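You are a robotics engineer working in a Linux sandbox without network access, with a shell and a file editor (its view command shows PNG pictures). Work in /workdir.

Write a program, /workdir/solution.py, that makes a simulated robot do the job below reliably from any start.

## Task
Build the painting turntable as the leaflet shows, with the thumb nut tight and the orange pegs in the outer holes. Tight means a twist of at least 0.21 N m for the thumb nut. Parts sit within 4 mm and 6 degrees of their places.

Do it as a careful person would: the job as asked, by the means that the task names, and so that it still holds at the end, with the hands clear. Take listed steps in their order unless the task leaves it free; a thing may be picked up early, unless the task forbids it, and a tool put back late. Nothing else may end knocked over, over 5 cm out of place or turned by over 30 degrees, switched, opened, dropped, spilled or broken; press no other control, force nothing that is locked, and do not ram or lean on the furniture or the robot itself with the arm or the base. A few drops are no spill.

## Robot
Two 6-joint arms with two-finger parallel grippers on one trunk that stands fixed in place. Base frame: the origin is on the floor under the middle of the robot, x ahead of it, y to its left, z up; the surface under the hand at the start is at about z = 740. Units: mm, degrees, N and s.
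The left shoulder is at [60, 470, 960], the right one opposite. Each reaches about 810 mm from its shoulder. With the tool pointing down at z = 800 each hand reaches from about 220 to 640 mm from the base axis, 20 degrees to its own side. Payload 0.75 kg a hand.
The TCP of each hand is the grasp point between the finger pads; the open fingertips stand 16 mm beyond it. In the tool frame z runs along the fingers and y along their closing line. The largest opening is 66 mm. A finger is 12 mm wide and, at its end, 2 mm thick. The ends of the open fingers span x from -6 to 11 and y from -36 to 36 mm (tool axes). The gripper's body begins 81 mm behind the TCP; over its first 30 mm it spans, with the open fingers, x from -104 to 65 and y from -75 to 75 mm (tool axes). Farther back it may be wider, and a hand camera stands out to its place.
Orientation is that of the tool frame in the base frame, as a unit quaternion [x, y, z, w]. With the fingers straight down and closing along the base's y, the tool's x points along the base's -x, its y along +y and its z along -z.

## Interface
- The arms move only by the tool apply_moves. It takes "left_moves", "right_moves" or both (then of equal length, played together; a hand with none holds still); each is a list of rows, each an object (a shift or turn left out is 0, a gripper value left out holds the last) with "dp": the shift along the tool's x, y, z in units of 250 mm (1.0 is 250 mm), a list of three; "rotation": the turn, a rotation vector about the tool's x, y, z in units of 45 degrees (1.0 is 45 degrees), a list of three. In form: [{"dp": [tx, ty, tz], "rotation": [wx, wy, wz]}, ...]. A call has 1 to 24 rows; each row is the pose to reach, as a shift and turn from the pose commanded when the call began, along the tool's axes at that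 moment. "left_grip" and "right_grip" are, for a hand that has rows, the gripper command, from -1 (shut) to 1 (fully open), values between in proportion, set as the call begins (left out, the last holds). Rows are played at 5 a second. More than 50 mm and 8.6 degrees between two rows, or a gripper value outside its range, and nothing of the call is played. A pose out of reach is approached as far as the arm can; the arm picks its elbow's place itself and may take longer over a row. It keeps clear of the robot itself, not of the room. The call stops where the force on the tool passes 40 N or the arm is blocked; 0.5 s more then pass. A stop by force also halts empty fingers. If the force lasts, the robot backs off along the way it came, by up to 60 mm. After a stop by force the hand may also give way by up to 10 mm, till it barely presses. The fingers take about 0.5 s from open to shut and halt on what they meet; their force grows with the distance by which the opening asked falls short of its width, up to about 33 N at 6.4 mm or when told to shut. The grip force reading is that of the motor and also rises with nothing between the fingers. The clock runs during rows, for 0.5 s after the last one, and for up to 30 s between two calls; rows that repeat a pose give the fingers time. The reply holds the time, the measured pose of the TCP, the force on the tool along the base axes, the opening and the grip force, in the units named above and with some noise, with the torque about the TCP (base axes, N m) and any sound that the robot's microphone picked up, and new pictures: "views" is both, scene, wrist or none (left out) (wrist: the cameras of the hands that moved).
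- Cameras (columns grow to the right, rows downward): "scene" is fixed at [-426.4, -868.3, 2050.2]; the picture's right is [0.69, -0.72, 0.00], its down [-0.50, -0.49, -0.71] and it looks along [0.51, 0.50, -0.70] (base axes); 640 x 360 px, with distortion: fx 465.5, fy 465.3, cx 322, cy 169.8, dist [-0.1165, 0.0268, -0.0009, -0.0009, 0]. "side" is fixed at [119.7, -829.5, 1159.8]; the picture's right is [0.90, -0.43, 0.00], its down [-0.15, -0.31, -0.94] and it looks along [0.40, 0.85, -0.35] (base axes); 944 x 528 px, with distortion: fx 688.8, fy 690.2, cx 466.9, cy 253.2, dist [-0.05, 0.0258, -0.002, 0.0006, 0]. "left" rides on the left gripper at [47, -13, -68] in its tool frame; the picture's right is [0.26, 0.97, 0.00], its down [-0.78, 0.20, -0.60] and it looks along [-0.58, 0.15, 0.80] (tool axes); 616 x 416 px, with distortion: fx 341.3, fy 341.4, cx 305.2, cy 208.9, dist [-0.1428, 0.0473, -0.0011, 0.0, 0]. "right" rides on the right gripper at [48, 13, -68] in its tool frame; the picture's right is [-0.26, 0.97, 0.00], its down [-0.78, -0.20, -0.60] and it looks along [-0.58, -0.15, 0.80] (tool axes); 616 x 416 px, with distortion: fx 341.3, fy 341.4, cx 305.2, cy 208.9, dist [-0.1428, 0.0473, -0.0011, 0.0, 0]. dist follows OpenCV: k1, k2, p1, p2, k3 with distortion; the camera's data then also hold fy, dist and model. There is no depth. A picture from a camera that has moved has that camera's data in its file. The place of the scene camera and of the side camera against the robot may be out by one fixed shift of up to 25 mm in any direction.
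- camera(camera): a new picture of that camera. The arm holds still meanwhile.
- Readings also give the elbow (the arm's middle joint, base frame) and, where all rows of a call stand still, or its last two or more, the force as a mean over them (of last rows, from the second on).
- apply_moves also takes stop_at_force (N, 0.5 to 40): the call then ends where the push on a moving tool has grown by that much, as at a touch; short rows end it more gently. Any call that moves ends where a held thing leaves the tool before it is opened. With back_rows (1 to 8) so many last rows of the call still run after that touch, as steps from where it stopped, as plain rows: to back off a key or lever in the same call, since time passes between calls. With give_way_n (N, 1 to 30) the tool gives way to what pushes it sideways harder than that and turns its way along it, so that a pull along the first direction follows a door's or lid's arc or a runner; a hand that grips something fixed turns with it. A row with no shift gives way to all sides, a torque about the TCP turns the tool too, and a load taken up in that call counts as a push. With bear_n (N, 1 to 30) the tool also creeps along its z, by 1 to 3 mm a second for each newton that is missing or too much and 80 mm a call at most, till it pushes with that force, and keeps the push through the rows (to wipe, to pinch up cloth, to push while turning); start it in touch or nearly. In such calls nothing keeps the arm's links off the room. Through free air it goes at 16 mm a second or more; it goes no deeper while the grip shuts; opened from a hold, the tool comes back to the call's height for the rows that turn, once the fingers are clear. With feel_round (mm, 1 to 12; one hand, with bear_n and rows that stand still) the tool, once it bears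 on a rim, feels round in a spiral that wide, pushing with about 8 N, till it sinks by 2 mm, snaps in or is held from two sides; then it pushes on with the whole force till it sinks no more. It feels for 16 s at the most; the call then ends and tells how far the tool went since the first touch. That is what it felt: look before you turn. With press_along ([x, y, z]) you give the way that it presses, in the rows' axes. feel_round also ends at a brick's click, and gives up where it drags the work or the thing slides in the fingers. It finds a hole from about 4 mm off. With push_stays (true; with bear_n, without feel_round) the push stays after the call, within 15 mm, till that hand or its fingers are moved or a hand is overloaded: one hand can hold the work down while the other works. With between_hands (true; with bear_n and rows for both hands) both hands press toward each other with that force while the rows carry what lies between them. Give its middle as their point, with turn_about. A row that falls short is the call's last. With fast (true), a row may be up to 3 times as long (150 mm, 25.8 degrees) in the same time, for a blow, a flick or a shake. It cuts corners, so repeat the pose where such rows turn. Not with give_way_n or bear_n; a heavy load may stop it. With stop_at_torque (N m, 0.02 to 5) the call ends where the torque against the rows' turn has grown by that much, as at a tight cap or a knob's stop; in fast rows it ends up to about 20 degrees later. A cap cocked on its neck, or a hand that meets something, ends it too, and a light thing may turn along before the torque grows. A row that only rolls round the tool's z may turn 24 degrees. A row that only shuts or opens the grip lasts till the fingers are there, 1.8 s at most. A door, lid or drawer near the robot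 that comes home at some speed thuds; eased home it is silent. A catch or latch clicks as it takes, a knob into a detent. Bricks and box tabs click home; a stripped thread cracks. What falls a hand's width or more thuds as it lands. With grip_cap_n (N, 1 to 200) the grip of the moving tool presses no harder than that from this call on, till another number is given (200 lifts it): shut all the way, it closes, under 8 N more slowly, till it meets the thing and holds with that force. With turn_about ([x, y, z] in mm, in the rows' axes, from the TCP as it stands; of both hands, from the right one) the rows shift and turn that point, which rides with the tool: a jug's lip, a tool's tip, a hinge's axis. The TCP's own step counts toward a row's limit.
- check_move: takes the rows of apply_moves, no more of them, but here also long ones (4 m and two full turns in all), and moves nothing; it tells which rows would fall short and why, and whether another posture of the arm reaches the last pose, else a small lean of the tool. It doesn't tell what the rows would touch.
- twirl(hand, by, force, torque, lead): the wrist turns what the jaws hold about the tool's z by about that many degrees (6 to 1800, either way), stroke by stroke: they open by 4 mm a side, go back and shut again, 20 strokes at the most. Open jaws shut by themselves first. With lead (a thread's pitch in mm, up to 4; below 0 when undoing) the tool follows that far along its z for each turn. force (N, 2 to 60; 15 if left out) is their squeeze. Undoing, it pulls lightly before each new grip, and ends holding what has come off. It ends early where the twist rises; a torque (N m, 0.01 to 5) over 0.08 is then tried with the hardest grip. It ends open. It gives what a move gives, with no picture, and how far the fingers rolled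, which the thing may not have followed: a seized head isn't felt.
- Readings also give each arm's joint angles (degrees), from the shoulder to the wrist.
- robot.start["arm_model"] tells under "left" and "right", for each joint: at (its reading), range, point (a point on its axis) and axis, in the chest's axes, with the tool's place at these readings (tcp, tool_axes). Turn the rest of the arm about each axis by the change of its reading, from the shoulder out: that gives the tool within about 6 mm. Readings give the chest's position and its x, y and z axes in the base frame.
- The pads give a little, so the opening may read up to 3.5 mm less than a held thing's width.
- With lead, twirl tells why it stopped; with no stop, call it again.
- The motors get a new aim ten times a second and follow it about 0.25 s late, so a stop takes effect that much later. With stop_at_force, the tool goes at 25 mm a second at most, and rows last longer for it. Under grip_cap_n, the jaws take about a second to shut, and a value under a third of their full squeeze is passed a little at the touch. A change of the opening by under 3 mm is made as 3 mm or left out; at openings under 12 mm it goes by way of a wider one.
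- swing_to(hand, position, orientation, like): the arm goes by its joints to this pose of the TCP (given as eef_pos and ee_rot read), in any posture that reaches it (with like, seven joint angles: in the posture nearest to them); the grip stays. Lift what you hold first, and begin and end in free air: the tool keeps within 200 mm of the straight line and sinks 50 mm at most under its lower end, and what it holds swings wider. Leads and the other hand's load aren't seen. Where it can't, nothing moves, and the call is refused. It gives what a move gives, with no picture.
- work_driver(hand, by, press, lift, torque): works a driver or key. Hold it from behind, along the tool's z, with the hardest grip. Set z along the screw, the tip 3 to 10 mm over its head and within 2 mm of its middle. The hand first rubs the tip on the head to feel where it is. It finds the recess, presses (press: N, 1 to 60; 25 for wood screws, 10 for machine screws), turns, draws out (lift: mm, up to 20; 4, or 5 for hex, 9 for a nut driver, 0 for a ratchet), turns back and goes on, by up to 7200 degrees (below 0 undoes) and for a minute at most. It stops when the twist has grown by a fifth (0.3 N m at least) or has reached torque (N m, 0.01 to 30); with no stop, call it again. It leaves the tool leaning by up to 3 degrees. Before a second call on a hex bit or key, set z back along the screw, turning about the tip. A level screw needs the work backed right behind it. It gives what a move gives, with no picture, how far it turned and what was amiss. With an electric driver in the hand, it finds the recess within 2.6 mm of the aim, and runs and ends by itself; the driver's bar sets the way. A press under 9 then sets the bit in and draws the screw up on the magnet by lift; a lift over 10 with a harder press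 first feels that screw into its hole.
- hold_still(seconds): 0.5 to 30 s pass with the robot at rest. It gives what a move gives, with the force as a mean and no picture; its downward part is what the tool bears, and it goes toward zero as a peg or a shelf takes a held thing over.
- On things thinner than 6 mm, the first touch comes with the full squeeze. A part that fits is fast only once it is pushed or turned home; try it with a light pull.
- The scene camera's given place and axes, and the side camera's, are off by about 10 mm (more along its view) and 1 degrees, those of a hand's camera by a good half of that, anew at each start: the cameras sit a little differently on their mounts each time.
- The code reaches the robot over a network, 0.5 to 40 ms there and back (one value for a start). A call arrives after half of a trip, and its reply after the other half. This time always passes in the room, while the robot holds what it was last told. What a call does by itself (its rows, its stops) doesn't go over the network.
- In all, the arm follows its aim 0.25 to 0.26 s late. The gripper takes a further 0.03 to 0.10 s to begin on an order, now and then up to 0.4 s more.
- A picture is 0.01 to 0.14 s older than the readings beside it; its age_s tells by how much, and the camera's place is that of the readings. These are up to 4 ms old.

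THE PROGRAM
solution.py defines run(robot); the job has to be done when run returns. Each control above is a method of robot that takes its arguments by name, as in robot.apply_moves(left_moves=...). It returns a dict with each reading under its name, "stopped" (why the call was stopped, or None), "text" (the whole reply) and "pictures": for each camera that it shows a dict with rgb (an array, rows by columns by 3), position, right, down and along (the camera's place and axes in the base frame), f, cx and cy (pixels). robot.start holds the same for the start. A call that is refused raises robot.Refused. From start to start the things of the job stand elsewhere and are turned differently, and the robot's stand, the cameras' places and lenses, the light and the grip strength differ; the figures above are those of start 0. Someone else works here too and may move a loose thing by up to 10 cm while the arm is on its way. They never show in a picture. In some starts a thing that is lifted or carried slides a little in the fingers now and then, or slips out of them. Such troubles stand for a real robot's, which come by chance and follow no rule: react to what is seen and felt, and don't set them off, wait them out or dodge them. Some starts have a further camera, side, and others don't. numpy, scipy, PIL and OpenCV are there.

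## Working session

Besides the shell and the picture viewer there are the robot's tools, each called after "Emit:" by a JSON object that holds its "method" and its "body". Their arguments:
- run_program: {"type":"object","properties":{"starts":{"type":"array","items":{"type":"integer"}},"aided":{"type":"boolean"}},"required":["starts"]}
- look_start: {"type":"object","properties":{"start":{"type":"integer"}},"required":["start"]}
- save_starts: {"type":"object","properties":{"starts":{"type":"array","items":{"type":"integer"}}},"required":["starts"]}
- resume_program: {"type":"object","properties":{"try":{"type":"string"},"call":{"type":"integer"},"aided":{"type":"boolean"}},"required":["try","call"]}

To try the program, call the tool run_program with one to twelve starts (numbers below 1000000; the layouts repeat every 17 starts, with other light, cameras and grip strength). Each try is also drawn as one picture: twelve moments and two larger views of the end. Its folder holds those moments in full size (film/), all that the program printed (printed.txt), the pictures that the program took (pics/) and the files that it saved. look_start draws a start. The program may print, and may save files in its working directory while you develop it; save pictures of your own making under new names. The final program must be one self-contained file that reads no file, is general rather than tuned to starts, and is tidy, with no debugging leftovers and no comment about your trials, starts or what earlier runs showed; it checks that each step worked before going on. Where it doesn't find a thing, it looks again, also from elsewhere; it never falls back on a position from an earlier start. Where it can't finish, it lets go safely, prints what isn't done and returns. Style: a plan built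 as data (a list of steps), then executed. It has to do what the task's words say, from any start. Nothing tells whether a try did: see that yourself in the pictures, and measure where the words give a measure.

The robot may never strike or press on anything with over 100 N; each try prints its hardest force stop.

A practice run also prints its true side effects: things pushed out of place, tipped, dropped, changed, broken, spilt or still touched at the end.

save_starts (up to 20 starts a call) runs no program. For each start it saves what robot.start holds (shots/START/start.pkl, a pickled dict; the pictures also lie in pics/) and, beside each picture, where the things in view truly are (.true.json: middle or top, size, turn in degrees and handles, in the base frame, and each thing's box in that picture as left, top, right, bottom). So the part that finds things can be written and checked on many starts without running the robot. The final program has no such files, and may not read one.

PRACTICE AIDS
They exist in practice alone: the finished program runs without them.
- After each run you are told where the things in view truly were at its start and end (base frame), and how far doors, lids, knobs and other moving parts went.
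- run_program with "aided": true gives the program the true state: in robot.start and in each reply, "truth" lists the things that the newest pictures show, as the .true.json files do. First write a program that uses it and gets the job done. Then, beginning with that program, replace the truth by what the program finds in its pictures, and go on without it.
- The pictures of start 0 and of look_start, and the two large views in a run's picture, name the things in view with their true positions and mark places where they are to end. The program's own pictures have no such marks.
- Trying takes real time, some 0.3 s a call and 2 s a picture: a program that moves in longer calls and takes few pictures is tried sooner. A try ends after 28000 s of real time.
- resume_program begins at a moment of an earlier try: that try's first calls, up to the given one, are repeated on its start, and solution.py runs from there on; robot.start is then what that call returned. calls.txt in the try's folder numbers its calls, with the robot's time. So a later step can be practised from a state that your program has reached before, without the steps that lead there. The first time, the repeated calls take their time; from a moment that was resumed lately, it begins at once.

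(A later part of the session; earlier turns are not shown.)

View /workdir/runs/066_start115/film.png

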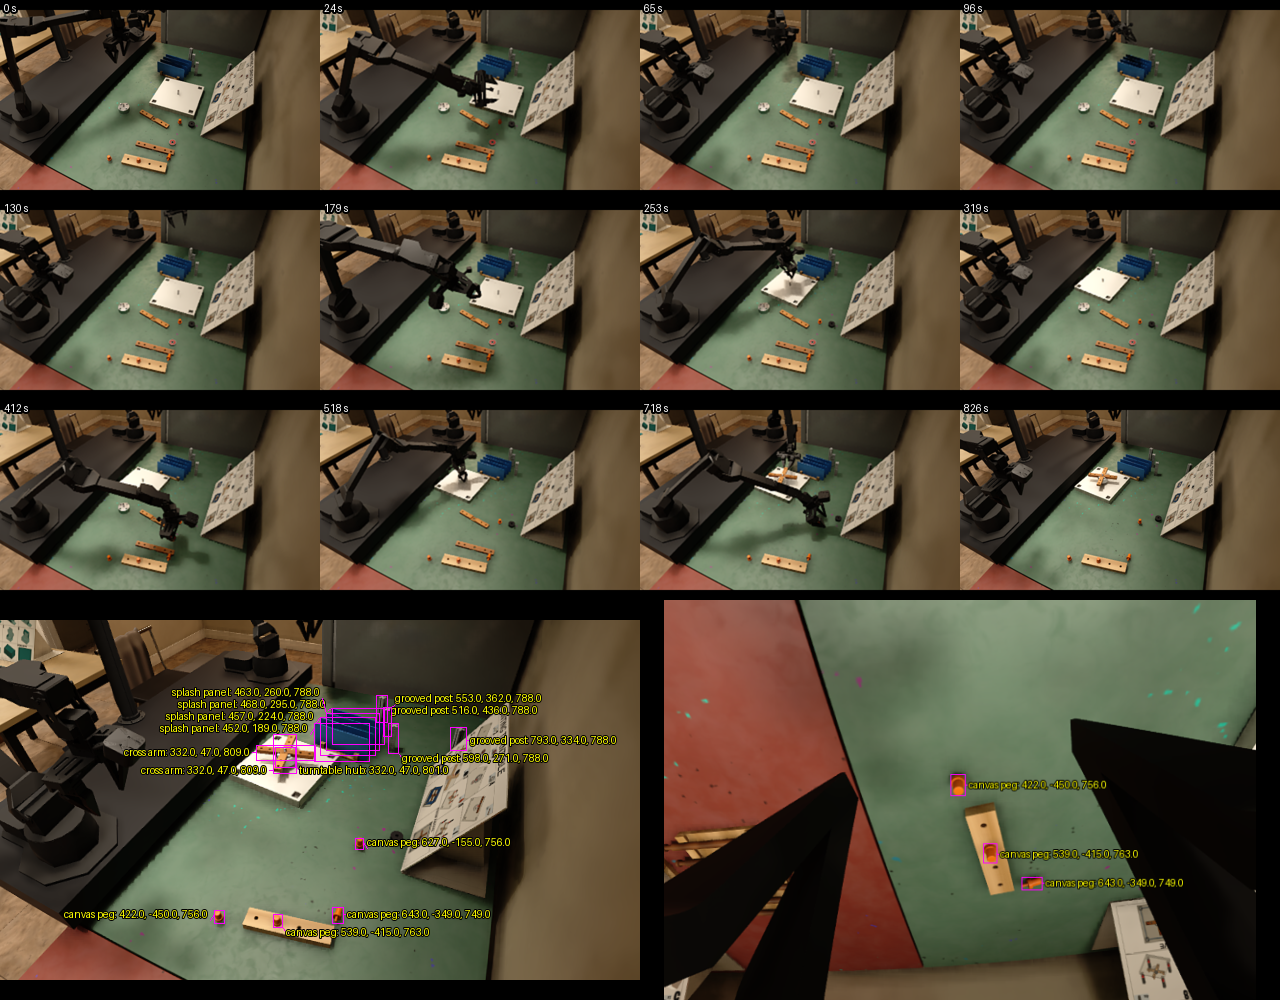

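```bash
cd /workdir && cat src/g_handling.py
```

```text
# ---------------------------------------------------------------- handling things

PINCH = np.array([3.2, 0.0, 13.0])
TILTS = (0, 12, -12, 24, -24, 36, -36, 44, -44, 49, -49, -53, -57, -62)
LYING_TILTS = tuple(sign * tilt for tilt in range(42, 155, 14) for sign in (1, -1))
HOVER = 50.0
SURVEY = {'right': [(320, -40), (330, -260), (330, -470), (560, -480), (720, -440), (720, -240), (540, -260)],
          'left': [(680, 250), (700, 400), (560, 320), (430, 390), (430, 200)]}


def hold_at(spot, tilt):
    """The tool's pose in a part's axes, with its lowest corner at the spot's height."""
    rise = 2.8 * np.cos(np.radians(tilt)) + 5.0 * abs(np.sin(np.radians(tilt)))
    return spot @ shift(z=rise) @ turn('y', tilt) @ DOWN @ shift(*-PINCH)


def view_pose(arm, point, azimuth, slant, distance, roll, pitch=0.0):
    """The tool's pose from which the camera sees a point, pitch degrees away from the fingers."""
    camera = (shift(*point) @ turn('z', -arm.sign * azimuth) @ turn('y', -slant) @ DOWN
              @ turn('z', 90 - arm.sign * roll) @ shift(z=-distance) @ turn('x', -pitch))
    return camera @ inv(arm.mount)


@dataclass
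class Load:
    thing: Thing
    pose: np.ndarray   # in the tool's axes
    meant: np.ndarray  # the same, as it was planned
    width: float       # the opening that was read when it was taken


@dataclass
class Grasp:
    cost: float
    tool: np.ndarray
    width: float
    opening: float


class Hands:
    """Moves the arms clear of things, and takes and sets down parts."""

    def __init__(self, robot):
        self.arms = {side: Arm(robot, side) for side in ('right', 'left')}
        self.bench = Bench()

    def other(self, arm):
        return self.arms['left' if arm.side == 'right' else 'right']

    # -- getting about

    def bodies(self, arm, pose):
        """The hand and its load at a pose."""
        loads = [Thing(arm.load.thing.shape, pose @ arm.load.pose)] if arm.load else []
        return [Thing(arm.hand, pose)] + loads

    def hiding(self, arm, *without):
        """All that can hide the given things from a camera while this arm is at work."""
        held = [arm.load.thing] if arm.load else []
        bodies = self.bodies(arm, arm.pose)[:1 if set(held) & set(without) else 2]
        return np.vstack([self.bench.solids(*held, *without)] + [body.shape.solids_at(body.pose) for body in bodies])

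    def room(self, arm, pose, further=()):
        """How near the hand and its load come to anything at this pose."""
        other = self.other(arm)
        without = [hand.load.thing for hand in (arm, other) if hand.load]
        further = [*self.bodies(other, other.pose), *further]
        return min(min(self.bench.clearance(body.shape, body.pose, without, further),
                       put(body.pose, body.shape.skin)[:, 2].min() - TABLE) for body in self.bodies(arm, pose))

    def raised(self, arm, pose, height):
        """Joint angles above a pose, drawn toward the shoulder as far as the reach needs."""
        lowest = at(pose)[2] - 16
        if arm.load:
            lowest = min(lowest, put(pose @ arm.load.pose, arm.load.thing.shape.skin)[:, 2].min())
        pose = lifted(pose, max(0.0, height - lowest))
        inward = unit((arm.shoulder - at(pose)) * (1, 1, 0))
        for distance in range(0, 200, 8):
            joints = arm.joints_for(shift(*inward * distance) @ pose, slack=4.0)
            if joints is not None:
                return joints
        return arm.joints_for(self.rest_pose(arm))

    def routes(self, arm, pose):
        """Ways to a pose, as joint angles to pass: ever higher ones, then with the hand drawn in."""
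        for height in (0, 800, 870, 900, 950):
            yield [self.raised(arm, end, height) for end in (arm.pose, pose)]
        folded = arm.joints_for(self.rest_pose(arm))[1:]
        for height in (900, 0):
            first, last = [self.raised(arm, end, height) for end in (arm.pose, pose)]
            yield [first, np.r_[first[0], folded], np.r_[last[0], folded], last]

    def travel(self, arm, pose):
        """Goes to a pose by the first way that keeps well clear of everything."""
        goal, ends = arm.needed(pose), np.array([at(arm.pose), at(pose)])
        enough = min(25.0, 0.85 * self.room(arm, arm.pose), 0.85 * self.room(arm, pose))

        def spare(joints, pace):
            tool = arm.pose_at(joints)
            under_way = pace > 20 and norm(ends - at(tool), axis=1).min() > 60
            return self.room(arm, tool) - (25.0 if under_way else enough)

        best = -np.inf, None
        for route in self.routes(arm, pose):
            legs = list(zip([arm.joints] + route, route + [goal], [20.0] + [42.0] * (len(route) - 1) + [20.0]))
            legs = [leg for leg in legs if np.abs(leg[1] - leg[0]).max() > 0.05] or legs[-1:]
            least = min(spare(joints, pace) for start, end, pace in legs for joints in arm.rows_to(start, end, 25.0))
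            best = max(best, (least, legs), key=lambda entry: entry[0])
            if least >= 0:
                break
        note('  travel', arm.side, len(best[1]), round(best[0], 1), round(enough, 1))  # dbg
        if best[0] < -20:
            raise Trouble('there is no free way for the %s hand' % arm.side)
        arm.follow([leg[1] for leg in best[1]], [leg[2] for leg in best[1]])
        arm.free_height = at(pose)[2]

    def rest_pose(self, arm):
        point = np.array([250, arm.sign * 440, 1020])
        return shift(*point) @ turn('z', bearing_of(point - arm.shoulder)) @ DOWN

    def park(self, arm):
        if not arm.station and norm(at(arm.pose) - at(self.rest_pose(arm))) > 30:
            self.travel(arm, self.rest_pose(arm))

    def use(self, side):
        arm = self.arms[side]
        self.park(self.other(arm))
        return arm

    def stay(self, arm):
        """The hand remains where it is, as a thing that the other must keep clear of."""
        arm.station = Thing(arm.hand, arm.pose)
        self.bench.things.append(arm.station)

    def dismiss(self, arm):
        if arm.station:
            self.bench.things.remove(arm.station)
        arm.station = None

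    def suits(self, arm, pose):
        return arm.at_ease(pose) and self.room(arm, pose) > 20

    def views_of(self, arm, point, distance):
        """Reachable poses from which to look at a point, each from another side."""
        radial = -arm.sign * bearing_of(point - arm.shoulder)
        for swing, least, roll in ((0, 0, 150), (50, 25, 60), (-50, 25, 150), (0, 35, 0), (110, 20, -90)):
            for slant in range(least, 61, 5):
                pose = view_pose(arm, point, radial + swing, slant, distance, roll)
                if self.suits(arm, pose):
                    yield pose
                    break

    def lookout(self, arm, tool, clear):
        """A pose a little back from a grasp, with a good view of it."""
        pose = lifted(tool, clear + 5) @ shift(z=-25)
        return pose if arm.at_ease(pose) and self.room(arm, pose) > 10 else lifted(tool, HOVER)

    def look_from(self, arm, pose):
        self.travel(arm, pose)
        return arm.look()

    # -- choosing grasps

    def rate(self, arm, tool, width, without, rise=HOVER):
        """The cost of opening or shutting the fingers at this pose, and the best opening."""
        joints = [arm.joints_for(lifted(tool, height), slack=-2.0) for height in (0, rise)]
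        if joints[0] is None or joints[1] is None or abs(tool[2, 1]) > 0.3:
            return None
        if np.abs(joints[1] - joints[0]).max() > 40:
            return None
        strain = ((max(0, 56 - joints[1][2]) / 9) ** 2 + max(0, 40 - min(joints[0][4], joints[1][4])) / 6
                  + 2 * max(0, joints[0][1] - 65) + abs(joints[0][5]) / 400)
        best = None
        for spare in (22, 12):
            opening = min(round(width + spare), round(WIDEST))
            hand = hand_shape(opening)
            gap = min(self.bench.clearance(hand, lifted(tool, height), without) for height in (4, 20, rise))
            gap = min(gap, put(tool, hand.skin[hand.skin[:, 2] < -10])[:, 2].min() - TABLE + 1)
            cost = strain + 25 / max(gap, 0.1) + 10 / spare
            if gap > 2.0 and (best is None or cost < best.cost):
                best = Grasp(cost, tool, width, opening)
            if gap > 8:
                break
        return best

    def cheapest(self, arm, tools, width, without, rise=HOVER):
        rated = [self.rate(arm, tool, width, without, rise) for tool in tools]
        return min(filter(None, rated), key=lambda grasp: grasp.cost, default=None)

    def choose_grasp(self, arm, thing, places, tilts=TILTS, rise=HOVER, grips=None):
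        """The best way to take a thing so that it can be let go at one of the places."""
        best = None
        for tilt, (width, spot) in itertools.product(tilts, grips or thing.kind.grips):
            hold = hold_at(spot, tilt)
            if (best and abs(tilt) / 8 + 3 > best.cost) or (places[0] @ hold)[2, 2] > 0:
                continue
            take = self.cheapest(arm, [thing.pose @ same @ hold for same in thing.kind.alike], width, (thing,))
            leave = take and self.cheapest(arm, [place @ hold for place in places], width, (thing,), rise)
            if leave:
                take.cost += leave.cost + (abs(tilt) + abs(spot[0, 3])) / 8
                if best is None or take.cost < best.cost:
                    best = take
        return best

    # -- finding things

    def missing(self, side):
        return [kind for kind in KINDS.values() if kind.side == side
                and sum(thing.shape is kind.shape for thing in self.bench.things) < kind.count]

    def survey(self, arm):
        """Looks the arm's side of the table over until all its parts are known."""
        pictures = []
        for sweep in range(3):
            for x, y in SURVEY[arm.side]:
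                views = list(self.views_of(arm, np.array([x, y, TABLE + 10]), 340))
                if views:
                    pictures.append(self.look_from(arm, views[sweep % len(views)]))
            for kinds in (KINDS.values(), [*KINDS.values(), *FALLEN]):
                doubtful = [spot for kind in kinds if KINDS[kind.shape] in self.missing(arm.side)
                            for spot in find(kind, pictures, self.bench)[:2]]
                if not self.missing(arm.side):
                    return
                for spot in doubtful:
                    for pose in list(self.views_of(arm, spot, 200))[sweep:sweep + 2]:
                        pictures.append(self.look_from(arm, pose))
            pictures = pictures[-10:]
        note('missing', [kind.shape.name for kind in self.missing(arm.side)])  # dbg

    def see_again(self, thing, pictures, half, yaws=AS_IS):
        """Measures a resting thing anew; False if it is not there."""
        others = self.bench.solids(thing)
        fit = examine(thing.shape, [thing.pose @ yaw for yaw in yaws], pictures, others, half)
        note('  see', thing.shape.name, fit, 'moved', (at(fit.pose) - at(thing.pose)).round(1))  # dbg
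        snap('see ' + thing.shape.name, pictures[-1], [(thing.shape, fit.pose)], others)  # dbg
        if fit.sure(0.15):
            thing.pose = fit.pose
        return fit.sure(0.15)

    def lose(self, thing):
        """Forgets where a part was and gives up the present try."""
        self.bench.things.remove(thing)
        raise Trouble('the %s was not where it had been' % thing.shape.name)

    # -- taking and letting go

    def take(self, arm, thing, places, *how):
        """Takes a part in a way that lets it be brought to one of the places."""
        for _ in range(3):
            grasp = self.choose_grasp(arm, thing, places, *how)
            if grasp is None:
                raise Trouble('there is no way to take the %s' % thing.shape.name)
            hold, before = inv(thing.pose) @ grasp.tool, thing.pose
            note('  grasp', thing.shape.name, thing.pose, 'tool', grasp.tool, 'cost', grasp.cost, 'opening', grasp.opening)  # dbg
            clear = thing.shape.points_at(thing.pose)[:, 2].max() - put(grasp.tool, PINCH)[2] + 8
            arm.grip(grasp.opening + 20)
            pictures = [self.look_from(arm, self.lookout(arm, grasp.tool, clear))]
            if not self.see_again(thing, pictures, 10):
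                self.lose(thing)
            if norm(at(thing.pose) - at(before)) < 8:
                break
        arm.settle(lifted(thing.pose @ hold, clear), 1.0)
        if not self.see_again(thing, pictures + [arm.look()], 4):
            self.lose(thing)
        arm.grip(grasp.opening)
        arm.peck(thing.pose @ hold, clear - 8)
        error = step_of(inv(arm.pose) @ thing.pose @ hold)
        arm.grip(0)
        note('  shut', arm.width, arm.reply[arm.side + '_gripper_force'], 'error', error)  # dbg
        if not 0.65 * grasp.width - 1 < arm.width < grasp.width + 2.5:
            self.let_go(arm, grasp.opening)
            self.lose(thing)
        arm.load = Load(thing, motion(error * (1, 0, 1, 0, 1, 0)) @ inv(hold), inv(hold), arm.width)
        self.rise(arm, 40)
        self.see_load(arm, [arm.look()])

    def rise(self, arm, height):
        """Goes straight up, as far as the arm reaches."""
        start = arm.pose
        arm.goal = arm.joints.copy()
        for number, step in enumerate(np.linspace(8, height, max(0, int(np.ceil((height - 8) / 18))) + 1)):
            if arm.joints_for(lifted(start, step), slack=1.5) is not None:
                arm.steer(lifted(start, step), 0.3 if number else 0.0)

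    def see_load(self, arm, pictures):
        """Measures how the part sits between the fingers, where it may slide and swing."""
        load, shape, tool = arm.load, arm.load.thing.shape, pictures[0].tool
        pivot, pose = tool @ shift(*PINCH), tool @ load.pose
        views, doubt = [(picture, shape) for picture in pictures], [1.5, 0.3, 1.0, 0.5, 2, 0.5]
        others = self.hiding(arm, load.thing) if pictures[1:] else NO_SOLIDS

        def search(start, jumps, steps, fineness):
            poses = [pivot @ motion(jump) @ inv(pivot) @ start for jump in jumps]
            poses = [start] + [held for held in poses if shape.gap_to(put(inv(held), [at(pivot)])) < 5]
            return seek(shape, poses, pictures, steps, fineness, others, pivot)[0]

        def fit_near(start):
            found = search(start, grid(ry=(18, 6)), grid(x=(6, 1), z=(8, 1), ry=(3, 1.5)), 1.0)
            return refine(views, found, doubt, others, pivot, 1.0)

        fit, slid = refine(views, pose, doubt, others, pivot, 1.2), fit_near(pose)
        note('  load', shape.name, fit, 'change', step_of(inv(pivot) @ fit.pose @ inv(pose) @ pivot), 'or', slid.match, step_of(inv(pivot) @ slid.pose @ inv(pose) @ pivot).round(1), 'width', arm.width)  # dbg
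        if 1 - slid.match + 0.01 * lean_of(inv(pose) @ slid.pose) < 0.8 * (1 - fit.match):
            fit = slid
        if fit.match < 0.72:
            slid = fit_near(search(tool @ load.meant, grid(x=(30, 10), z=(30, 10), ry=(40, 10)),
                                   grid(x=(6, 2), z=(6, 2), ry=(5, 2.5)), 2.0))
            note('  wide', slid, step_of(inv(pivot) @ slid.pose @ inv(pose) @ pivot).round(1), 'TAKEN' if slid.good(max(0.7, fit.match + 0.2), 0.7 * fit.seen, 0.0) else '')  # dbg
            if slid.good(max(0.7, fit.match + 0.2), 0.7 * fit.seen, 0.0):
                fit = slid
        snap('load ' + shape.name, pictures[-1], [(shape, fit.pose)], others)  # dbg
        if fit.sure(0.05):
            load.pose = inv(tool) @ fit.pose

    def let_go(self, arm, opening):
        """Opens the fingers and draws them straight up."""
        if arm.load:
            arm.load.thing.pose = arm.pose @ arm.load.pose
        arm.load = None
        arm.grip(opening)
        self.rise(arm, 40)

    def best_place(self, arm, places, rise=HOVER):
        """Of these poses for the load, the one that the hand has most room for."""
        thing = arm.load.thing
        grasp = self.cheapest(arm, [place @ inv(arm.load.pose) for place in places], arm.load.width, (thing,), rise)
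        if grasp is None:
            raise Trouble('the %s cannot be brought to its place' % thing.shape.name)
        return grasp.tool @ arm.load.pose, grasp.opening

    def set_down(self, arm, places):
        place, opening = self.best_place(arm, places)
        tool, thing = place @ inv(arm.load.pose), arm.load.thing
        mouth = SLOT_DEPTH if thing.shape is PANEL else 0.0
        self.travel(arm, lifted(tool, mouth + 25))
        arm.settle(lifted(tool, mouth + 7), 0.6 if mouth else 1.2)
        arm.peck(lifted(tool, -2), mouth + 5)
        self.let_go(arm, opening)
        thing.pose = place
        self.see_again(thing, [arm.look()], 6, POSTS.stances if thing.shape is POST else AS_IS)
```

```bash
cd /workdir && cat src/f_finding.py; cat dev/off.py
```

```text
# ---------------------------------------------------------------- the parts

def turns(period, step):
    return [turn('z', angle) for angle in np.arange(0, period, step)]


@dataclass(eq=False)
class Kind:
    """How parts of one kind are found and held."""
    shape: Shape
    count: int
    side: str          # the arm on whose side they lie
    top: float         # the height at which their colour shows from above
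    patch: tuple       # the length and width of that patch
    stances: list      # the ways in which one may rest on the table under the patch
    alike: list = ()   # the turns after which it is the same
    grips: list = ()   # its width between the fingers, and where their tips come down to, facing along y
    far_grips: list = ()   # further ones, good enough to draw it nearer
    holes: tuple = ()  # where along its x it can be raked nearer with the fingertips
    feet: tuple = ((0, 0, 0),)   # the points that must enter its seat


AS_IS = [np.eye(4)]
ROUND = turns(360, 15)
FLIPPED = shift(z=ARM_HEIGHT) @ turn('x', 180)
PEG_LYING = shift(z=8.9) @ turn('y', 98.5) @ shift(z=-PEG_HEIGHT / 2)
POST_LYING = shift(z=10) @ turn('y', 90) @ shift(z=-POST_HEIGHT / 2)

STRIPS = Kind(STRIP, 1, 'right', STRIP_HEIGHT, (190, 40), AS_IS)
CROSS_ARMS = Kind(CROSS_ARM, 2, 'right', ARM_HEIGHT, (170, 22), AS_IS + [FLIPPED], turns(360, 180),
                  [(ARM_WIDTH, side @ shift(-34, 0, 2.5)) for side in AS_IS + [FLIPPED]],
                  [(ARM_WIDTH, side @ shift(-60, 0, 2.5)) for side in AS_IS + [FLIPPED]], (-OUTER_HOLE, OUTER_HOLE))
HUBS = Kind(HUB, 1, 'right', HUB_BODY, (58, 58), turns(90, 10), turns(360, 90),
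            [(58, yaw @ shift(z=10)) for yaw in turns(90, 15)],
            [(8, yaw @ shift(z=HUB_BODY + 10)) for yaw in turns(90, 15)])
BEARINGS = Kind(BEARING, 1, 'right', 9, (25, 25), AS_IS, ROUND, [(30, shift(z=1.5))], holes=(0,))
NUTS = Kind(NUT, 1, 'right', NUT_HEIGHT, (31, 31), turns(30, 10), turns(360, 30),
            [(NUT_WIDTH, shift(-TIP[0], 0, 4))], holes=(0,))
PEGS = Kind(PEG, 4, 'right', 20, (18, 18), AS_IS + [shift(z=7)] + [yaw @ PEG_LYING for yaw in turns(360, 20)],
            ROUND, [(13, shift(z=PEG_COLLAR + 4.5))],
            [(PEG_HEIGHT, shift(3, 0, PEG_HEIGHT / 2) @ turn('y', -90) @ turn('z', yaw)) for yaw in (90, -90)])
PANELS = Kind(PANEL, 4, 'left', RACK_FLOOR + PANEL_HEIGHT, (188, 5), [shift(z=RACK_FLOOR)], turns(360, 180),
              [(3, shift(x, 0, PANEL_HEIGHT - 22)) for x in (0, -25)], feet=((-92, 0, 0), (92, 0, 0)))
POSTS = Kind(POST, 4, 'left', POST_HEIGHT, (20, 20), turns(90, 10), turns(360, 90),
             [(20, shift(z=POST_HEIGHT - 25))],
             [(20 * np.abs(yaw[0]).sum(), yaw @ shift(z=POST_HEIGHT - 15)) for yaw in turns(90, 15)])
KINDS = {kind.shape: kind for kind in (STRIPS, CROSS_ARMS, HUBS, BEARINGS, NUTS, PEGS, PANELS, POSTS)}
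TURNING = (HUB, CROSS_ARM, NUT, PEG)

# How parts may come to rest after a fall: a post on its side, or the others on the base.
FALLEN = [replace(POSTS, top=20, patch=(POST_HEIGHT, 20), stances=[POST_LYING])]
FALLEN += [replace(kind, top=kind.top + BASE_HEIGHT, stances=[lifted(pose, BASE_HEIGHT) for pose in kind.stances])
           for kind in (CROSS_ARMS, BEARINGS, NUTS, PEGS)]


@dataclass(eq=False)
class Thing:
    shape: Shape
    pose: np.ndarray
    fitted: bool = False

    @property
    def kind(self):
        return KINDS[self.shape]

    @property
    def middle(self):
        return put(self.pose, (self.shape.skin.min(0) + self.shape.skin.max(0)) / 2)


def joined(things):
    """Several things as one, in the axes of the first."""
    shape = Shape('joined')
    for thing in things:
        shape.join(thing.shape, inv(things[0].pose) @ thing.pose)
    return Thing(shape, things[0].pose)


class Bench:
    """What is known to stand on the table."""

    def __init__(self):
        self.base = Thing(BASE, np.eye(4), fitted=True)
        self.things = [self.base, Thing(STAND, shift(z=TABLE))]

    def loose(self, shape):
        return [thing for thing in self.things if thing.shape is shape and not thing.fitted]

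    def fitted(self, shape):
        """In the order in which they were fitted."""
        return [thing for thing in self.things if thing.shape is shape and thing.fitted]

    def add_fitted(self, thing, pose):
        self.things.remove(thing)
        self.things.append(thing)
        thing.pose, thing.fitted = pose, True

    def move_base(self, pose):
        change = pose @ inv(self.base.pose)
        for thing in self.things:
            if thing.fitted:
                thing.pose = change @ thing.pose

    def spin(self, degrees):
        """The hub has turned, with all that it carries."""
        change = self.base.pose @ turn('z', degrees) @ inv(self.base.pose)
        for thing in self.turning():
            thing.pose = change @ thing.pose

    def turning(self):
        return [thing for shape in TURNING for thing in self.fitted(shape)]

    def standing(self):
        return [self.base] + self.fitted(POST)

    def solids(self, *without):
        """All that can hide a thing from a camera."""
        return np.vstack([NO_SOLIDS] + [thing.shape.solids_at(thing.pose) for thing in self.things
                                        if thing not in without and thing.shape is not RACK])

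    def clearance(self, shape, pose, without=(), further=()):
        """How near a shape at this pose comes to the walls and the things on the table."""
        gap = min(FAR, (WALLS - put(pose, shape.skin)[:, :2]).min())
        for thing in [*self.things, *further]:
            if thing not in without:
                relative = inv(thing.pose) @ pose
                gap = min(gap, thing.shape.gap_to(shape.points_at(relative)),
                          shape.gap_to(thing.shape.points_at(inv(relative))))
        return gap


# ---------------------------------------------------------------- finding things

CELL = 2.0
AREAS = {'right': ((200, 840), (-560, 170)), 'left': ((200, 860), (90, 520))}


def patch_filter(patch, yaw):
    """Answers to a patch of this size and turn that stands out from its surroundings."""
    offsets = np.arange(-(patch[0] // 4) - 6, patch[0] // 4 + 7) * CELL
    x, y, _ = np.abs(put(turn('z', -yaw), cuboid(offsets, offsets, [0]))).T
    outside = np.hypot(x, y) - patch[0] / 2
    if patch[0] != patch[1]:
        outside = np.maximum(x - patch[0] / 2, y - patch[1] / 2)
    inner, rim = outside <= 0, (outside > 2) & (outside < 10)
    return np.float32(inner / inner.sum() - rim / rim.sum()).reshape(len(offsets), -1)


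def candidates(kind, pictures, known):
    """The likeliest places of a kind, from its colour as seen from above."""
    xs, ys = [np.arange(*span, CELL) for span in AREAS[kind.side]]
    points = np.dstack(np.meshgrid(xs, ys, [TABLE + kind.top], indexing='ij'))
    total, weight = 0.0, 0.05
    for picture in pictures:
        unexplained = np.ones_like(picture.free)
        for thing in known:
            if thing.shape.colour == kind.shape.colour and thing.shape is not kind.shape:
                cover(unexplained, picture.project(thing.shape.points_at(thing.pose)))
        pixels = picture.project(points)
        sharpness = (300 / norm(points - at(picture.pose), axis=2)) ** 4
        sharpness *= sample(cv2.erode(unexplained, np.ones((5, 5))), pixels)
        total = total + sharpness * sample(picture.colour(kind.shape.colour), pixels)
        weight = weight + sharpness * sample(picture.free, pixels)
    plan = np.float32(total / weight)
    yaws = [0] if kind.patch[0] == kind.patch[1] else np.arange(0, 180, min(4, kind.patch[1] / 2))
    best, best_yaw = np.full(plan.shape, -1.0), np.zeros(plan.shape)
    for yaw in yaws:
        answer = cv2.filter2D(plan, -1, patch_filter(kind.patch, yaw))
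        best_yaw[answer > best] = yaw
        best = np.maximum(best, answer)
    for _ in range(kind.count + 4):
        cell = np.unravel_index(best.argmax(), best.shape)
        if best[cell] < 0.1:
            return
        yaw = best_yaw[cell] if len(yaws) > 1 else bearing_of(points[cell] - pictures[0].arm.shoulder)
        place = shift(*points[cell][:2], TABLE) @ turn('z', yaw)
        local = np.abs(put(inv(place), points))
        best[(local[..., 0] < kind.patch[0] / 2 + 8) & (local[..., 1] < kind.patch[1] / 2 + 8)] = -1
        yield place


def best_views(shape, pose, pictures, others, count=4):
    def worth(picture):
        sight = Sight(picture, shape, pose, others)
        return sight.weights.sum() / max(sight.whole, 1) * picture.scale(at(pose))
    return sorted(pictures, key=worth, reverse=True)[:count]


RESTING = [3, 3, 1, 0.01, 0.01, 5]


def examine(shape, stances, pictures, others, half, swing=4.0, doubt=RESTING):
    """The best fit of a resting thing within half mm and swing degrees of one of the stances."""
    def steps(pose, half, swing, fineness):
        if shape in (BEARING, PEG) and abs(pose[2, 2]) > 0.9:
            swing = 0.0
        return grid(x=(half, fineness), y=(half, fineness), rz=(swing, 100 / span * fineness))

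    span = shape.span_at(stances[0])
    pictures = best_views(shape, stances[0], pictures, others)
    rough = sorted((seek(shape, [pose], pictures, steps(pose, half, swing, 2.0), 2.0, others)
                    for pose in stances), key=lambda found: -found[1])
    fits = []
    for pose, score in rough[:3]:
        if score > 0.8 * rough[0][1] or not fits:
            pose, _ = seek(shape, [pose], pictures, steps(pose, 3, 500 / span, 1.0), 1.0, others)
            fits.append(refine([(picture, shape) for picture in pictures], pose, doubt, others, reach=1.5))
    return max(fits, key=lambda fit: (fit.match + 0.3 * fit.tint) * min(1, fit.seen / 0.4))


def side_up(pose, pictures, others):
    """The pose of a cross arm, notch up or down as the edges across its top tell."""
    pose = pose if pose[2, 2] > 0 else pose @ FLIPPED
    _, score = seek(NOTCH, [pose], best_views(NOTCH, pose, pictures, others), grid(x=(1.5, 0.5)), 1.0, others)
    note('  notch', score)  # dbg
    return pose if score > 0.12 else pose @ FLIPPED


def find(kind, pictures, bench):
    """Adds the missing parts of a kind to the bench; returns places that may hide more."""
    doubtful = []
    for place in candidates(kind, pictures, bench.things):
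        known = [thing for thing in bench.things if thing.shape is kind.shape]
        if len(known) == kind.count:
            break
        spot = at(place) + UP * (kind.top - 2)
        if any(thing.shape.gap_to(put(inv(thing.pose), [spot])) < 6 for thing in known):
            continue
        others = bench.solids()
        stances = [place @ stance for stance in kind.stances]
        stances = [pose for pose in stances if distance_to(others, Thing(kind.shape, pose).middle[None]) > 0]
        if stances:
            swing = 4.0 if kind.patch[0] != kind.patch[1] else 0.0
            fit = examine(kind.shape, stances, pictures, others, 8.0, swing)
            if kind.shape is CROSS_ARM:
                fit.pose = side_up(fit.pose, pictures, others)
            fit.pose[2, 3] = min(stances, key=lambda pose: norm((pose - fit.pose)[2] * (9, 9, 9, 1)))[2, 3]
            thing = Thing(kind.shape, fit.pose)
            note('  find', kind.shape.name, fit)  # dbg
            if fit.good(0.56, 0.3, 0.3) and all(norm(thing.middle - other.middle) > 14 for other in known):
                bench.things.append(thing)
            elif fit.tint > 0.3:
                doubtful.append((fit.match + 0.3 * fit.tint, spot))
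    return [spot for _, spot in sorted(doubtful, key=lambda entry: -entry[0])]


def find_leaflet(pictures, bench):
    middle = shift(165, 0, 6 - BASE_HEIGHT) @ bench.base.pose
    pictures = best_views(LEAFLET, middle, pictures, bench.solids(), 6)
    pose, _ = seek(LEAFLET, [shift(y=y) @ middle for y in spread(100, 50)], pictures,
                   grid(x=(48, 4), y=(28, 4), rz=(9, 1.5)), 4.0, bench.solids())
    return refine([(picture, LEAFLET) for picture in pictures], pose, [5, 5, 1, 0.01, 1, 3],
                  bench.solids(), reach=5.0)
import os
os.environ.setdefault('OMP_NUM_THREADS','1'); os.environ.setdefault('OPENBLAS_NUM_THREADS','1')
import sys; sys.path.insert(0,'/workdir/dev')
from dbg import *
import runner,sol
sol.LOG[0]=None
def state(f): return runner.load(f,None)
def snapload(f):
    p,items,others=pickle.load(open(f,'rb')); return p,[(SHAPES.get(n),po) for n,po in items],others
def rect(p,pose,half=(20,20),s=15,grid=5,g=.5):
    xs=(np.arange(2*half[0]*s)+.5)/s-half[0]; ys=half[1]-(np.arange(2*half[1]*s)+.5)/s
    pts=np.dstack(np.meshgrid(xs,ys,[0.])); u=p.project(put(pose,pts)).astype('f4')
    im=cv2.remap(bgr(p,g),u[...,0],u[...,1],cv2.INTER_CUBIC)
    for x in np.arange(-200,200,grid):
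        for y in np.arange(-200,200,grid):
            c=(int((x+half[0])*s),int((half[1]-y)*s))
            cv2.circle(im,c,2 if (x or y) else 4,(0,255,255) if (x%10 or y%10) else (255,0,255),-1)
    return im
def pics(run,b,side,lo,hi):
    import json
    from PIL import Image
    arm=b.arms[side]; given=b.calibration.given[list(b.arms).index(side)]; out=[]
    for f in sorted(glob.glob('/workdir/runs/%s/pics/*_%s.png'%(run,side))):
        if lo<=int(os.path.basename(f).split('_')[0])<=hi:
            d=json.load(open(f[:-3]+'json')); d['rgb']=np.array(Image.open(f).convert('RGB'))
            j,w=arm.joints,arm.width
            arm.joints=arm.solve(camera_pose(d)@inv(given)); arm.width=66; arm.reply={'pictures':{side:d}}
            out.append(Picture(arm)); out[-1].name=os.path.basename(f); arm.joints,arm.width=j,w
    return out
```

```bash
cd /workdir && cat src/h_building.py; cat src/j_plan.py
```

```text
# ---------------------------------------------------------------- getting ready

# Views of the base: azimuth, slant, distance and the camera's roll.
FAR_VIEWS = [(30, 40, 340, 0), (20, 58, 380, 30), (0, 45, 300, 0), (80, 30, 300, 150), (140, 15, 230, -90),
             (100, 45, 300, -90), (60, 45, 380, -90), (60, 15, 230, -90), (-20, 45, 380, 120)]
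NEAR_VIEWS = [(60, 20, 260, 0), (60, 5, 230, 150), (120, 30, 230, -90), (0, 30, 230, 60), (60, 10, 230, -90)]
BASE_SEARCH = [(550, 0), (550, 150), (550, -150), (420, 80), (420, -80)]    # where the cameras are aimed in turn
WORK_X, WORK_YAW = 332.0, -7.0    # turned so, its far side faces the left arm a little
LIFT = 9.0    # N with which the hand bears the base while it slides
LAST_STRETCH = 9    # steps of 7 mm
RAKE = 55.0


class Preparer(Hands):
    """Calibrates the hands, finds the parts and brings the base into reach."""

    def __init__(self, robot):
        super().__init__(robot)
        self.calibration = Calibration(list(self.arms.values()))
        self.search = itertools.cycle(BASE_SEARCH)
        self.slots = []

    # -- calibrating

    def look_at_base(self, arm, views, swings):
        pictures, swings = [], list(swings)
        for view in views:
            pose = view_pose(arm, at(self.bench.base.pose), *view)
            if self.suits(arm, pose):
                pictures.append(self.look_from(arm, pose))
                if arm.side not in self.calibration.sightings:
                    arm.grip(30)
                    self.calibration.see_fingers([pictures[-1], arm.look()])
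                    arm.grip(WIDEST)
                fit = self.calibration.see_base(pictures[-1], swings[0])
                note('  base', arm.side, view, fit)  # dbg
                if fit.good(0.6, 0.25) and swings[1:]:
                    swings.pop(0)
                self.bench.move_base(self.calibration.base())
        for picture in pictures:
            if not self.calibration.agrees(picture):
                self.calibration.see_base(picture, 1.0)
        self.bench.move_base(self.calibration.base())
        note('calibrated', arm.side, self.bench.base.pose, arm.offsets, np.sqrt((self.calibration.misses(self.calibration.values) ** 2).mean(1)))  # dbg
        if sum(map(self.calibration.agrees, pictures)) < 3:
            raise Trouble('the %s camera does not find the base' % arm.side)
        return pictures

    def calibrate(self):
        if not self.calibration.knows_base:
            self.calibration.new_place(shift(*next(self.search)))
            self.bench.move_base(self.calibration.base())
        pictures = []
        for side in self.arms:
            own = self.look_at_base(self.use(side), FAR_VIEWS, (14, 8, 6, 6, 4, 3))
            self.calibration.see_fingers(own)
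            self.calibration.see_white(own)
            pictures += own
        for picture in pictures:
            picture.place()
        self.bench.move_base(self.calibration.base())
        self.bench.things.append(Thing(LEAFLET, find_leaflet(pictures, self.bench).pose))

    def find_parts(self):
        for side in ('left', 'right'):
            self.survey(self.use(side))
        if PANELS in self.missing('left'):
            raise Trouble('the rack with the panels is not seen')
        self.slots = [panel.pose for panel in self.bench.loose(PANEL)]
        middle = np.mean([at(slot) for slot in self.slots], 0)
        self.bench.things.append(Thing(RACK, shift(*middle[:2], TABLE) @ turn('z', yaw_of(self.slots[0]))))
        for thing in self.bench.things: note('thing', thing.shape.name, thing.pose)  # dbg

    # -- measuring the work

    def see_work(self, picture, half, seen=0.25):
        """Measures where the base stands, within half mm of its last place."""
        base, standing = self.bench.base, self.bench.standing()
        frame, others = joined(standing), self.bench.solids(*standing)
        poses = [shift(x, y) @ frame.pose @ turn('z', yaw) for yaw in spread(10 + half / 8, 10)
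                 for x, y in itertools.product(spread(half - 10, 34), repeat=2)]
        pose, _ = seek(frame.shape, poses, [picture], grid(x=(18, 3), y=(18, 3), rz=(5, 1.3)), 3.0, others)
        fit = refine([(picture, frame.shape)], pose, [4, 4, 1, 0.01, 0.01, 2], others, reach=4.0)
        note('  work', fit, 'was', base.pose)  # dbg
        snap('work', picture, [(frame.shape, fit.pose)], others)  # dbg
        if fit.good(0.6, seen):
            self.bench.move_base(level(fit.pose, at(base.pose)[2]))
        return fit.good(0.6, seen)

    def see_cross(self, picture, swing, others, offset=np.eye(4)):
        """Measures how the hub is turned, with all that it carries."""
        cross, axis = joined(self.bench.turning()), offset @ self.bench.base.pose
        cross.pose = offset @ cross.pose
        turned = [axis @ turn('z', angle) @ inv(axis) @ cross.pose for angle in spread(swing, 4)]
        pose, _ = seek(cross.shape, turned, [picture], grid(rz=(2, 0.7), x=(2, 1), y=(2, 1)), 1.0, others, axis)
        fit = refine([(picture, cross.shape)], pose, [1, 1, 1, 0.3, 0.3, 3], others, axis, 1.5)
        note('  cross', fit, 'spin', wrap(yaw_of(fit.pose) - yaw_of(cross.pose)))  # dbg
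        snap('cross', picture, [(cross.shape, fit.pose)], others)  # dbg
        if fit.good(0.5, 0.05):
            self.bench.spin(wrap(yaw_of(fit.pose) - yaw_of(cross.pose)))
        return fit.good(0.5, 0.05)

    def look_at_work(self, arm):
        """Measures where the base stands and how the hub is turned."""
        turning = self.bench.turning()
        arm.grip(WIDEST)
        for distance, half in ((230, 10), (350, 110)):
            for view in self.views_of(arm, put(self.bench.base.pose, UP * 30), distance):
                picture = self.look_from(arm, view)
                if self.see_work(picture, half):
                    if not turning or self.see_cross(picture, 44, self.bench.solids(*turning)):
                        return
        raise Trouble('the base and what it carries are not seen')

    # -- moving the base

    def way_gap(self, thing, way):
        """How near a thing lies to the way that the base is slid along."""
        points = thing.shape.points_at(thing.pose) * (1, 1, 0)
        return min(BASE.gap_to(put(inv(pose), points) * (1, 1, 0) - UP) for pose in way)

    def plan_way(self):
        """Poses of the base from where it is to where both arms reach all of it."""
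        start = self.bench.base.pose
        fixed = [thing for thing in self.bench.things if thing.shape in (RACK, PANEL, POST)]
        for y in range(45, -21, -5):
            goal, bend = shift(WORK_X, y, at(start)[2]) @ turn('z', WORK_YAW), start.copy()
            bend[:2, 3] = np.minimum(at(start)[:2], (WORK_X + 85, y))
            way = [between(a, b, share) for a, b in ((start, bend), (bend, goal))
                   for share in np.linspace(0, 1, int(apart(a, b) / 7) + 2)[1:]]
            if all(self.way_gap(thing, way[::-2]) > min(12, self.way_gap(thing, [start]) - 1) for thing in fixed):
                break
        return way

    def free_places(self, arm, thing):
        """Poses for a thing, resting as it does, on a free spot near the arm or in a free slot of the rack."""
        if thing.shape is PANEL:
            taken = [at(panel.pose) for panel in self.bench.loose(PANEL) if panel is not thing]
            return [slot @ same for slot in self.slots for same in PANELS.alike
                    if all(norm(at(slot) - point) > 20 for point in taken)]
        drop = TABLE - put(thing.pose, thing.shape.skin)[:, 2].min()
        resting = turn('z', -yaw_of(thing.pose)) @ shift(*-thing.middle[:2], drop) @ thing.pose
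        spots = [shift(x, arm.sign * y) for x in range(270, 500, 25) for y in range(175, 480, 25)]
        around = block_shape('', (-45, 45), (-45, 45), (0, 30), 15.0)

        def worth(spot):
            gap = self.bench.clearance(around, lifted(spot, TABLE), (thing,))
            return gap - norm(at(spot)[:2] - (380, arm.sign * 250)) / 30
        spot = max(spots, key=worth)
        return [spot @ yaw @ resting for yaw in ROUND]

    def rake(self, arm, thing):
        """Draws a flat part a little nearer, with the shut fingertips in one of its holes."""
        top, best = put(thing.pose, thing.shape.skin)[:, 2].max(), (np.inf, None)
        for hole, swing, tilt in itertools.product(thing.kind.holes, spread(40, 10), range(20, 57, 4)):
            point = np.r_[put(thing.pose, (hole, 0, 0))[:2], top]
            outward = shift(*point) @ turn('z', bearing_of(point - arm.shoulder) + swing)
            ends = [hold_at(outward @ shift(-distance), -tilt) for distance in (0, RAKE)]
            grasps = [self.rate(arm, tool, 0, (thing,)) for tool in ends]
            if all(grasps):
                gap = self.bench.clearance(thing.shape, ends[1] @ inv(ends[0]) @ thing.pose, (thing,))
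                best = min(best, (sum(grasp.cost for grasp in grasps) - gap / 5, ends), key=lambda entry: entry[0])
        if best[1] is None:
            raise Trouble('there is no way to take the %s' % thing.shape.name)
        start, end = best[1]
        note('  rake', thing.pose, start, end, best[0])  # dbg
        hold = inv(thing.pose) @ start
        arm.grip(WIDEST)
        if not self.see_again(thing, [self.look_from(arm, lifted(start, HOVER))], 10):
            self.lose(thing)
        arm.grip(0)
        arm.settle(lifted(thing.pose @ hold, 10), 1.0)
        arm.peck(lifted(thing.pose @ hold, -2), 4)
        for share in np.linspace(0, 1, 7):
            arm.steer(lifted(between(thing.pose @ hold, end, share), -2), force=-2 * UP)
        self.rise(arm, 40)
        arm.grip(WIDEST)
        self.bench.things.remove(thing)
        self.survey(arm)

    def move_aside(self, arm, thing, places):
        """Brings a part to one of the places; one that cannot be gripped only comes nearer."""
        usual = TILTS if abs(thing.pose[2, 2]) > 0.5 else LYING_TILTS
        for tilts, grips in ((usual, thing.kind.grips), (TILTS, thing.kind.far_grips)):
            if grips and self.choose_grasp(arm, thing, places, tilts, HOVER, grips):
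                self.take(arm, thing, places, tilts, HOVER, grips)
                return self.set_down(arm, places)
        return self.rake(arm, thing)

    def clear_way(self):
        way = self.plan_way()
        note('way', way[-1])  # dbg
        for _ in range(12):
            things = [thing for shape in (BEARING, *TURNING) for thing in self.bench.loose(shape)
                      if self.way_gap(thing, way) < min(18, self.way_gap(thing, [self.bench.base.pose]) - 2)]
            if not things:
                return
            arm = self.use('right')
            self.move_aside(arm, things[0], self.free_places(arm, things[0]))
        raise Trouble('the way of the base does not get clear')

    def take_pin(self, arm, way):
        """Grips the base by its pin, in a way that suits all of its way."""
        base, best = self.bench.base, (np.inf, None)
        for tilt, yaw in itertools.product(range(12, 58, 4), range(-15, 90, 8)):
            hold, cost = turn('z', yaw) @ hold_at(shift(z=5), -tilt), tilt / 8
            for pose in [base.pose] + way[::-6]:
                grasp = cost < best[0] and self.rate(arm, pose @ hold, PIN_WIDTH, (base,))
                cost = max(cost, tilt / 8 + grasp.cost) if grasp else np.inf
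            best = min(best, (cost, hold), key=lambda entry: entry[0])
        if best[1] is None:
            raise Trouble('the pin of the base is out of reach')
        tool = base.pose @ best[1]
        note('hold', tool)  # dbg
        arm.grip(PIN_WIDTH + 24)
        self.travel(arm, lifted(tool, HOVER))
        arm.settle(lifted(tool, PIN_HEIGHT), 1.0)
        arm.peck(tool, PIN_HEIGHT - 8)
        arm.grip(0)
        note('  shut', arm.width)  # dbg

    def drag(self, arm, way):
        """Bears most of the base's weight by its pin and slides it along the way."""
        base = self.bench.base
        hold, pull = inv(base.pose) @ arm.pose, unit(at(way[-1]) - at(base.pose)) * 1.5
        for share in (0.5, 1.0):
            arm.steer(base.pose @ hold, force=share * (pull + UP * LIFT))
        for pose in way + way[-1:] * 3:
            for _ in range(12):
                if abs(arm.width - PIN_WIDTH) > 2.5:
                    raise Trouble('the pin of the base is not between the fingers')
                arm.steer(pose @ hold, force=pull + UP * LIFT)
                self.bench.move_base(level(arm.pose @ inv(hold), at(pose)[2]))
                lag = at(pose) - at(base.pose)
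                pull += 0.06 * lag
                note('    drag', base.pose, lag, pull, (arm.command - arm.joints).round(1), arm.force, arm.width, arm.pose @ inv(hold))  # dbg
                if norm(lag) < 12:
                    break
            else:
                raise Trouble('the base does not slide')
        arm.relax()
        note('dragged', base.pose)  # dbg

    def draw_base(self):
        """The last stretch gets a new, steeper grip, which keeps the hand clear of the robot's stand."""
        arm, base = self.use('right'), self.bench.base
        for attempt in range(5):
            self.look_at_work(arm)
            way = self.plan_way()
            if apart(way[-1], base.pose) < 12 + 3 * attempt:
                return
            if len(way) > 2 * LAST_STRETCH:
                way = way[:-LAST_STRETCH]
            self.take_pin(arm, way)
            self.drag(arm, way)
            self.let_go(arm, PIN_WIDTH + 24)
        raise Trouble('the base does not get to its place')

    def measure_base(self):
        self.calibration.new_place(self.bench.base.pose)
        for side in self.arms:
            arm = self.use(side)
            arm.grip(WIDEST)
            self.look_at_base(arm, NEAR_VIEWS, (4, 2))


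# ---------------------------------------------------------------- the plan

SOCKET_DEPTH = 16.0
POST_TILTS = (0, -12, 12, -24, -36, -46)
ON_BASE, ON_HUB = (BASE, 0), (HUB, 0)
STUD = HUB_HEIGHT - HUB_BODY
NUT_SEAT = Seat(NUT, ON_HUB, shift(z=HUB_BODY + ARM_HEIGHT), STUD - ARM_HEIGHT, (0,))
PLAN = [
    ('calibrate the hands', Builder.calibrate),
    ('find the parts', Builder.find_parts),
    ('clear the way of the base', Builder.clear_way),
    ('draw the base nearer', Builder.draw_base),
    ('measure the base', Builder.measure_base),
    ('fit the bearing', Builder.fit, Seat(BEARING, ON_BASE, shift(), PIN_HEIGHT)),
    ('fit the hub', Builder.fit, Seat(HUB, ON_BASE, shift(z=BEARING_HEIGHT), PIN_HEIGHT - BEARING_HEIGHT)),
    ('fit the lower cross arm', Builder.fit, Seat(CROSS_ARM, ON_HUB, shift(z=HUB_BODY), STUD)),
    ('fit the upper cross arm', Builder.fit,
     Seat(CROSS_ARM, ON_HUB, shift(z=HUB_BODY) @ turn('z', 90) @ FLIPPED, STUD - ARM_HEIGHT / 2)),
    ('hold the cross', Builder.hold_cross),
    ('start the thumb nut', Builder.start_nut, NUT_SEAT),
    ('tighten the thumb nut', Builder.tighten_nut, NUT_SEAT),
    ('let go of the cross', Builder.free_cross),
    ('measure the cross', Builder.measure_cross),
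    *[('fit peg %d' % number, Builder.fit,
       Seat(PEG, (CROSS_ARM, bar), (FLIPPED if bar else shift()) @ shift(end * OUTER_HOLE, 0, ARM_HEIGHT - PEG_PIN),
            PEG_PIN, push=2.0))
      for number, (bar, end) in enumerate(itertools.product((0, 1), (1, -1)), 1)],
    ('square the cross with the base', Builder.square_cross),
    *[('fit post %d' % number, Builder.fit,
       Seat(POST, ON_BASE, shift(x * SOCKETS, y * SOCKETS, -SOCKET_DEPTH), SOCKET_DEPTH, POST_TILTS))
      for number, (x, y) in enumerate([(1, -1), (-1, -1), (1, 1), (-1, 1)], 1)],
    *[('fit panel %d' % number, Builder.fit,
       Seat(PANEL, ON_BASE, turn('z', yaw) @ shift(0, -SOCKETS), POST_HEIGHT - SOCKET_DEPTH, TILTS[:11]))
      for number, yaw in enumerate([0, 90, 270, 180], 1)],
    ('look the turntable over', Builder.inspect),
]


def run(robot):
    builder = Builder(robot)
    done = len(list(itertools.takewhile(builder.carry_out, PLAN)))
    builder.stand_clear()
    if done < len(PLAN):
        print('Not done: ' + '; '.join(step[0] for step in PLAN[done:]))
    else:
        print('The turntable is built.')
```

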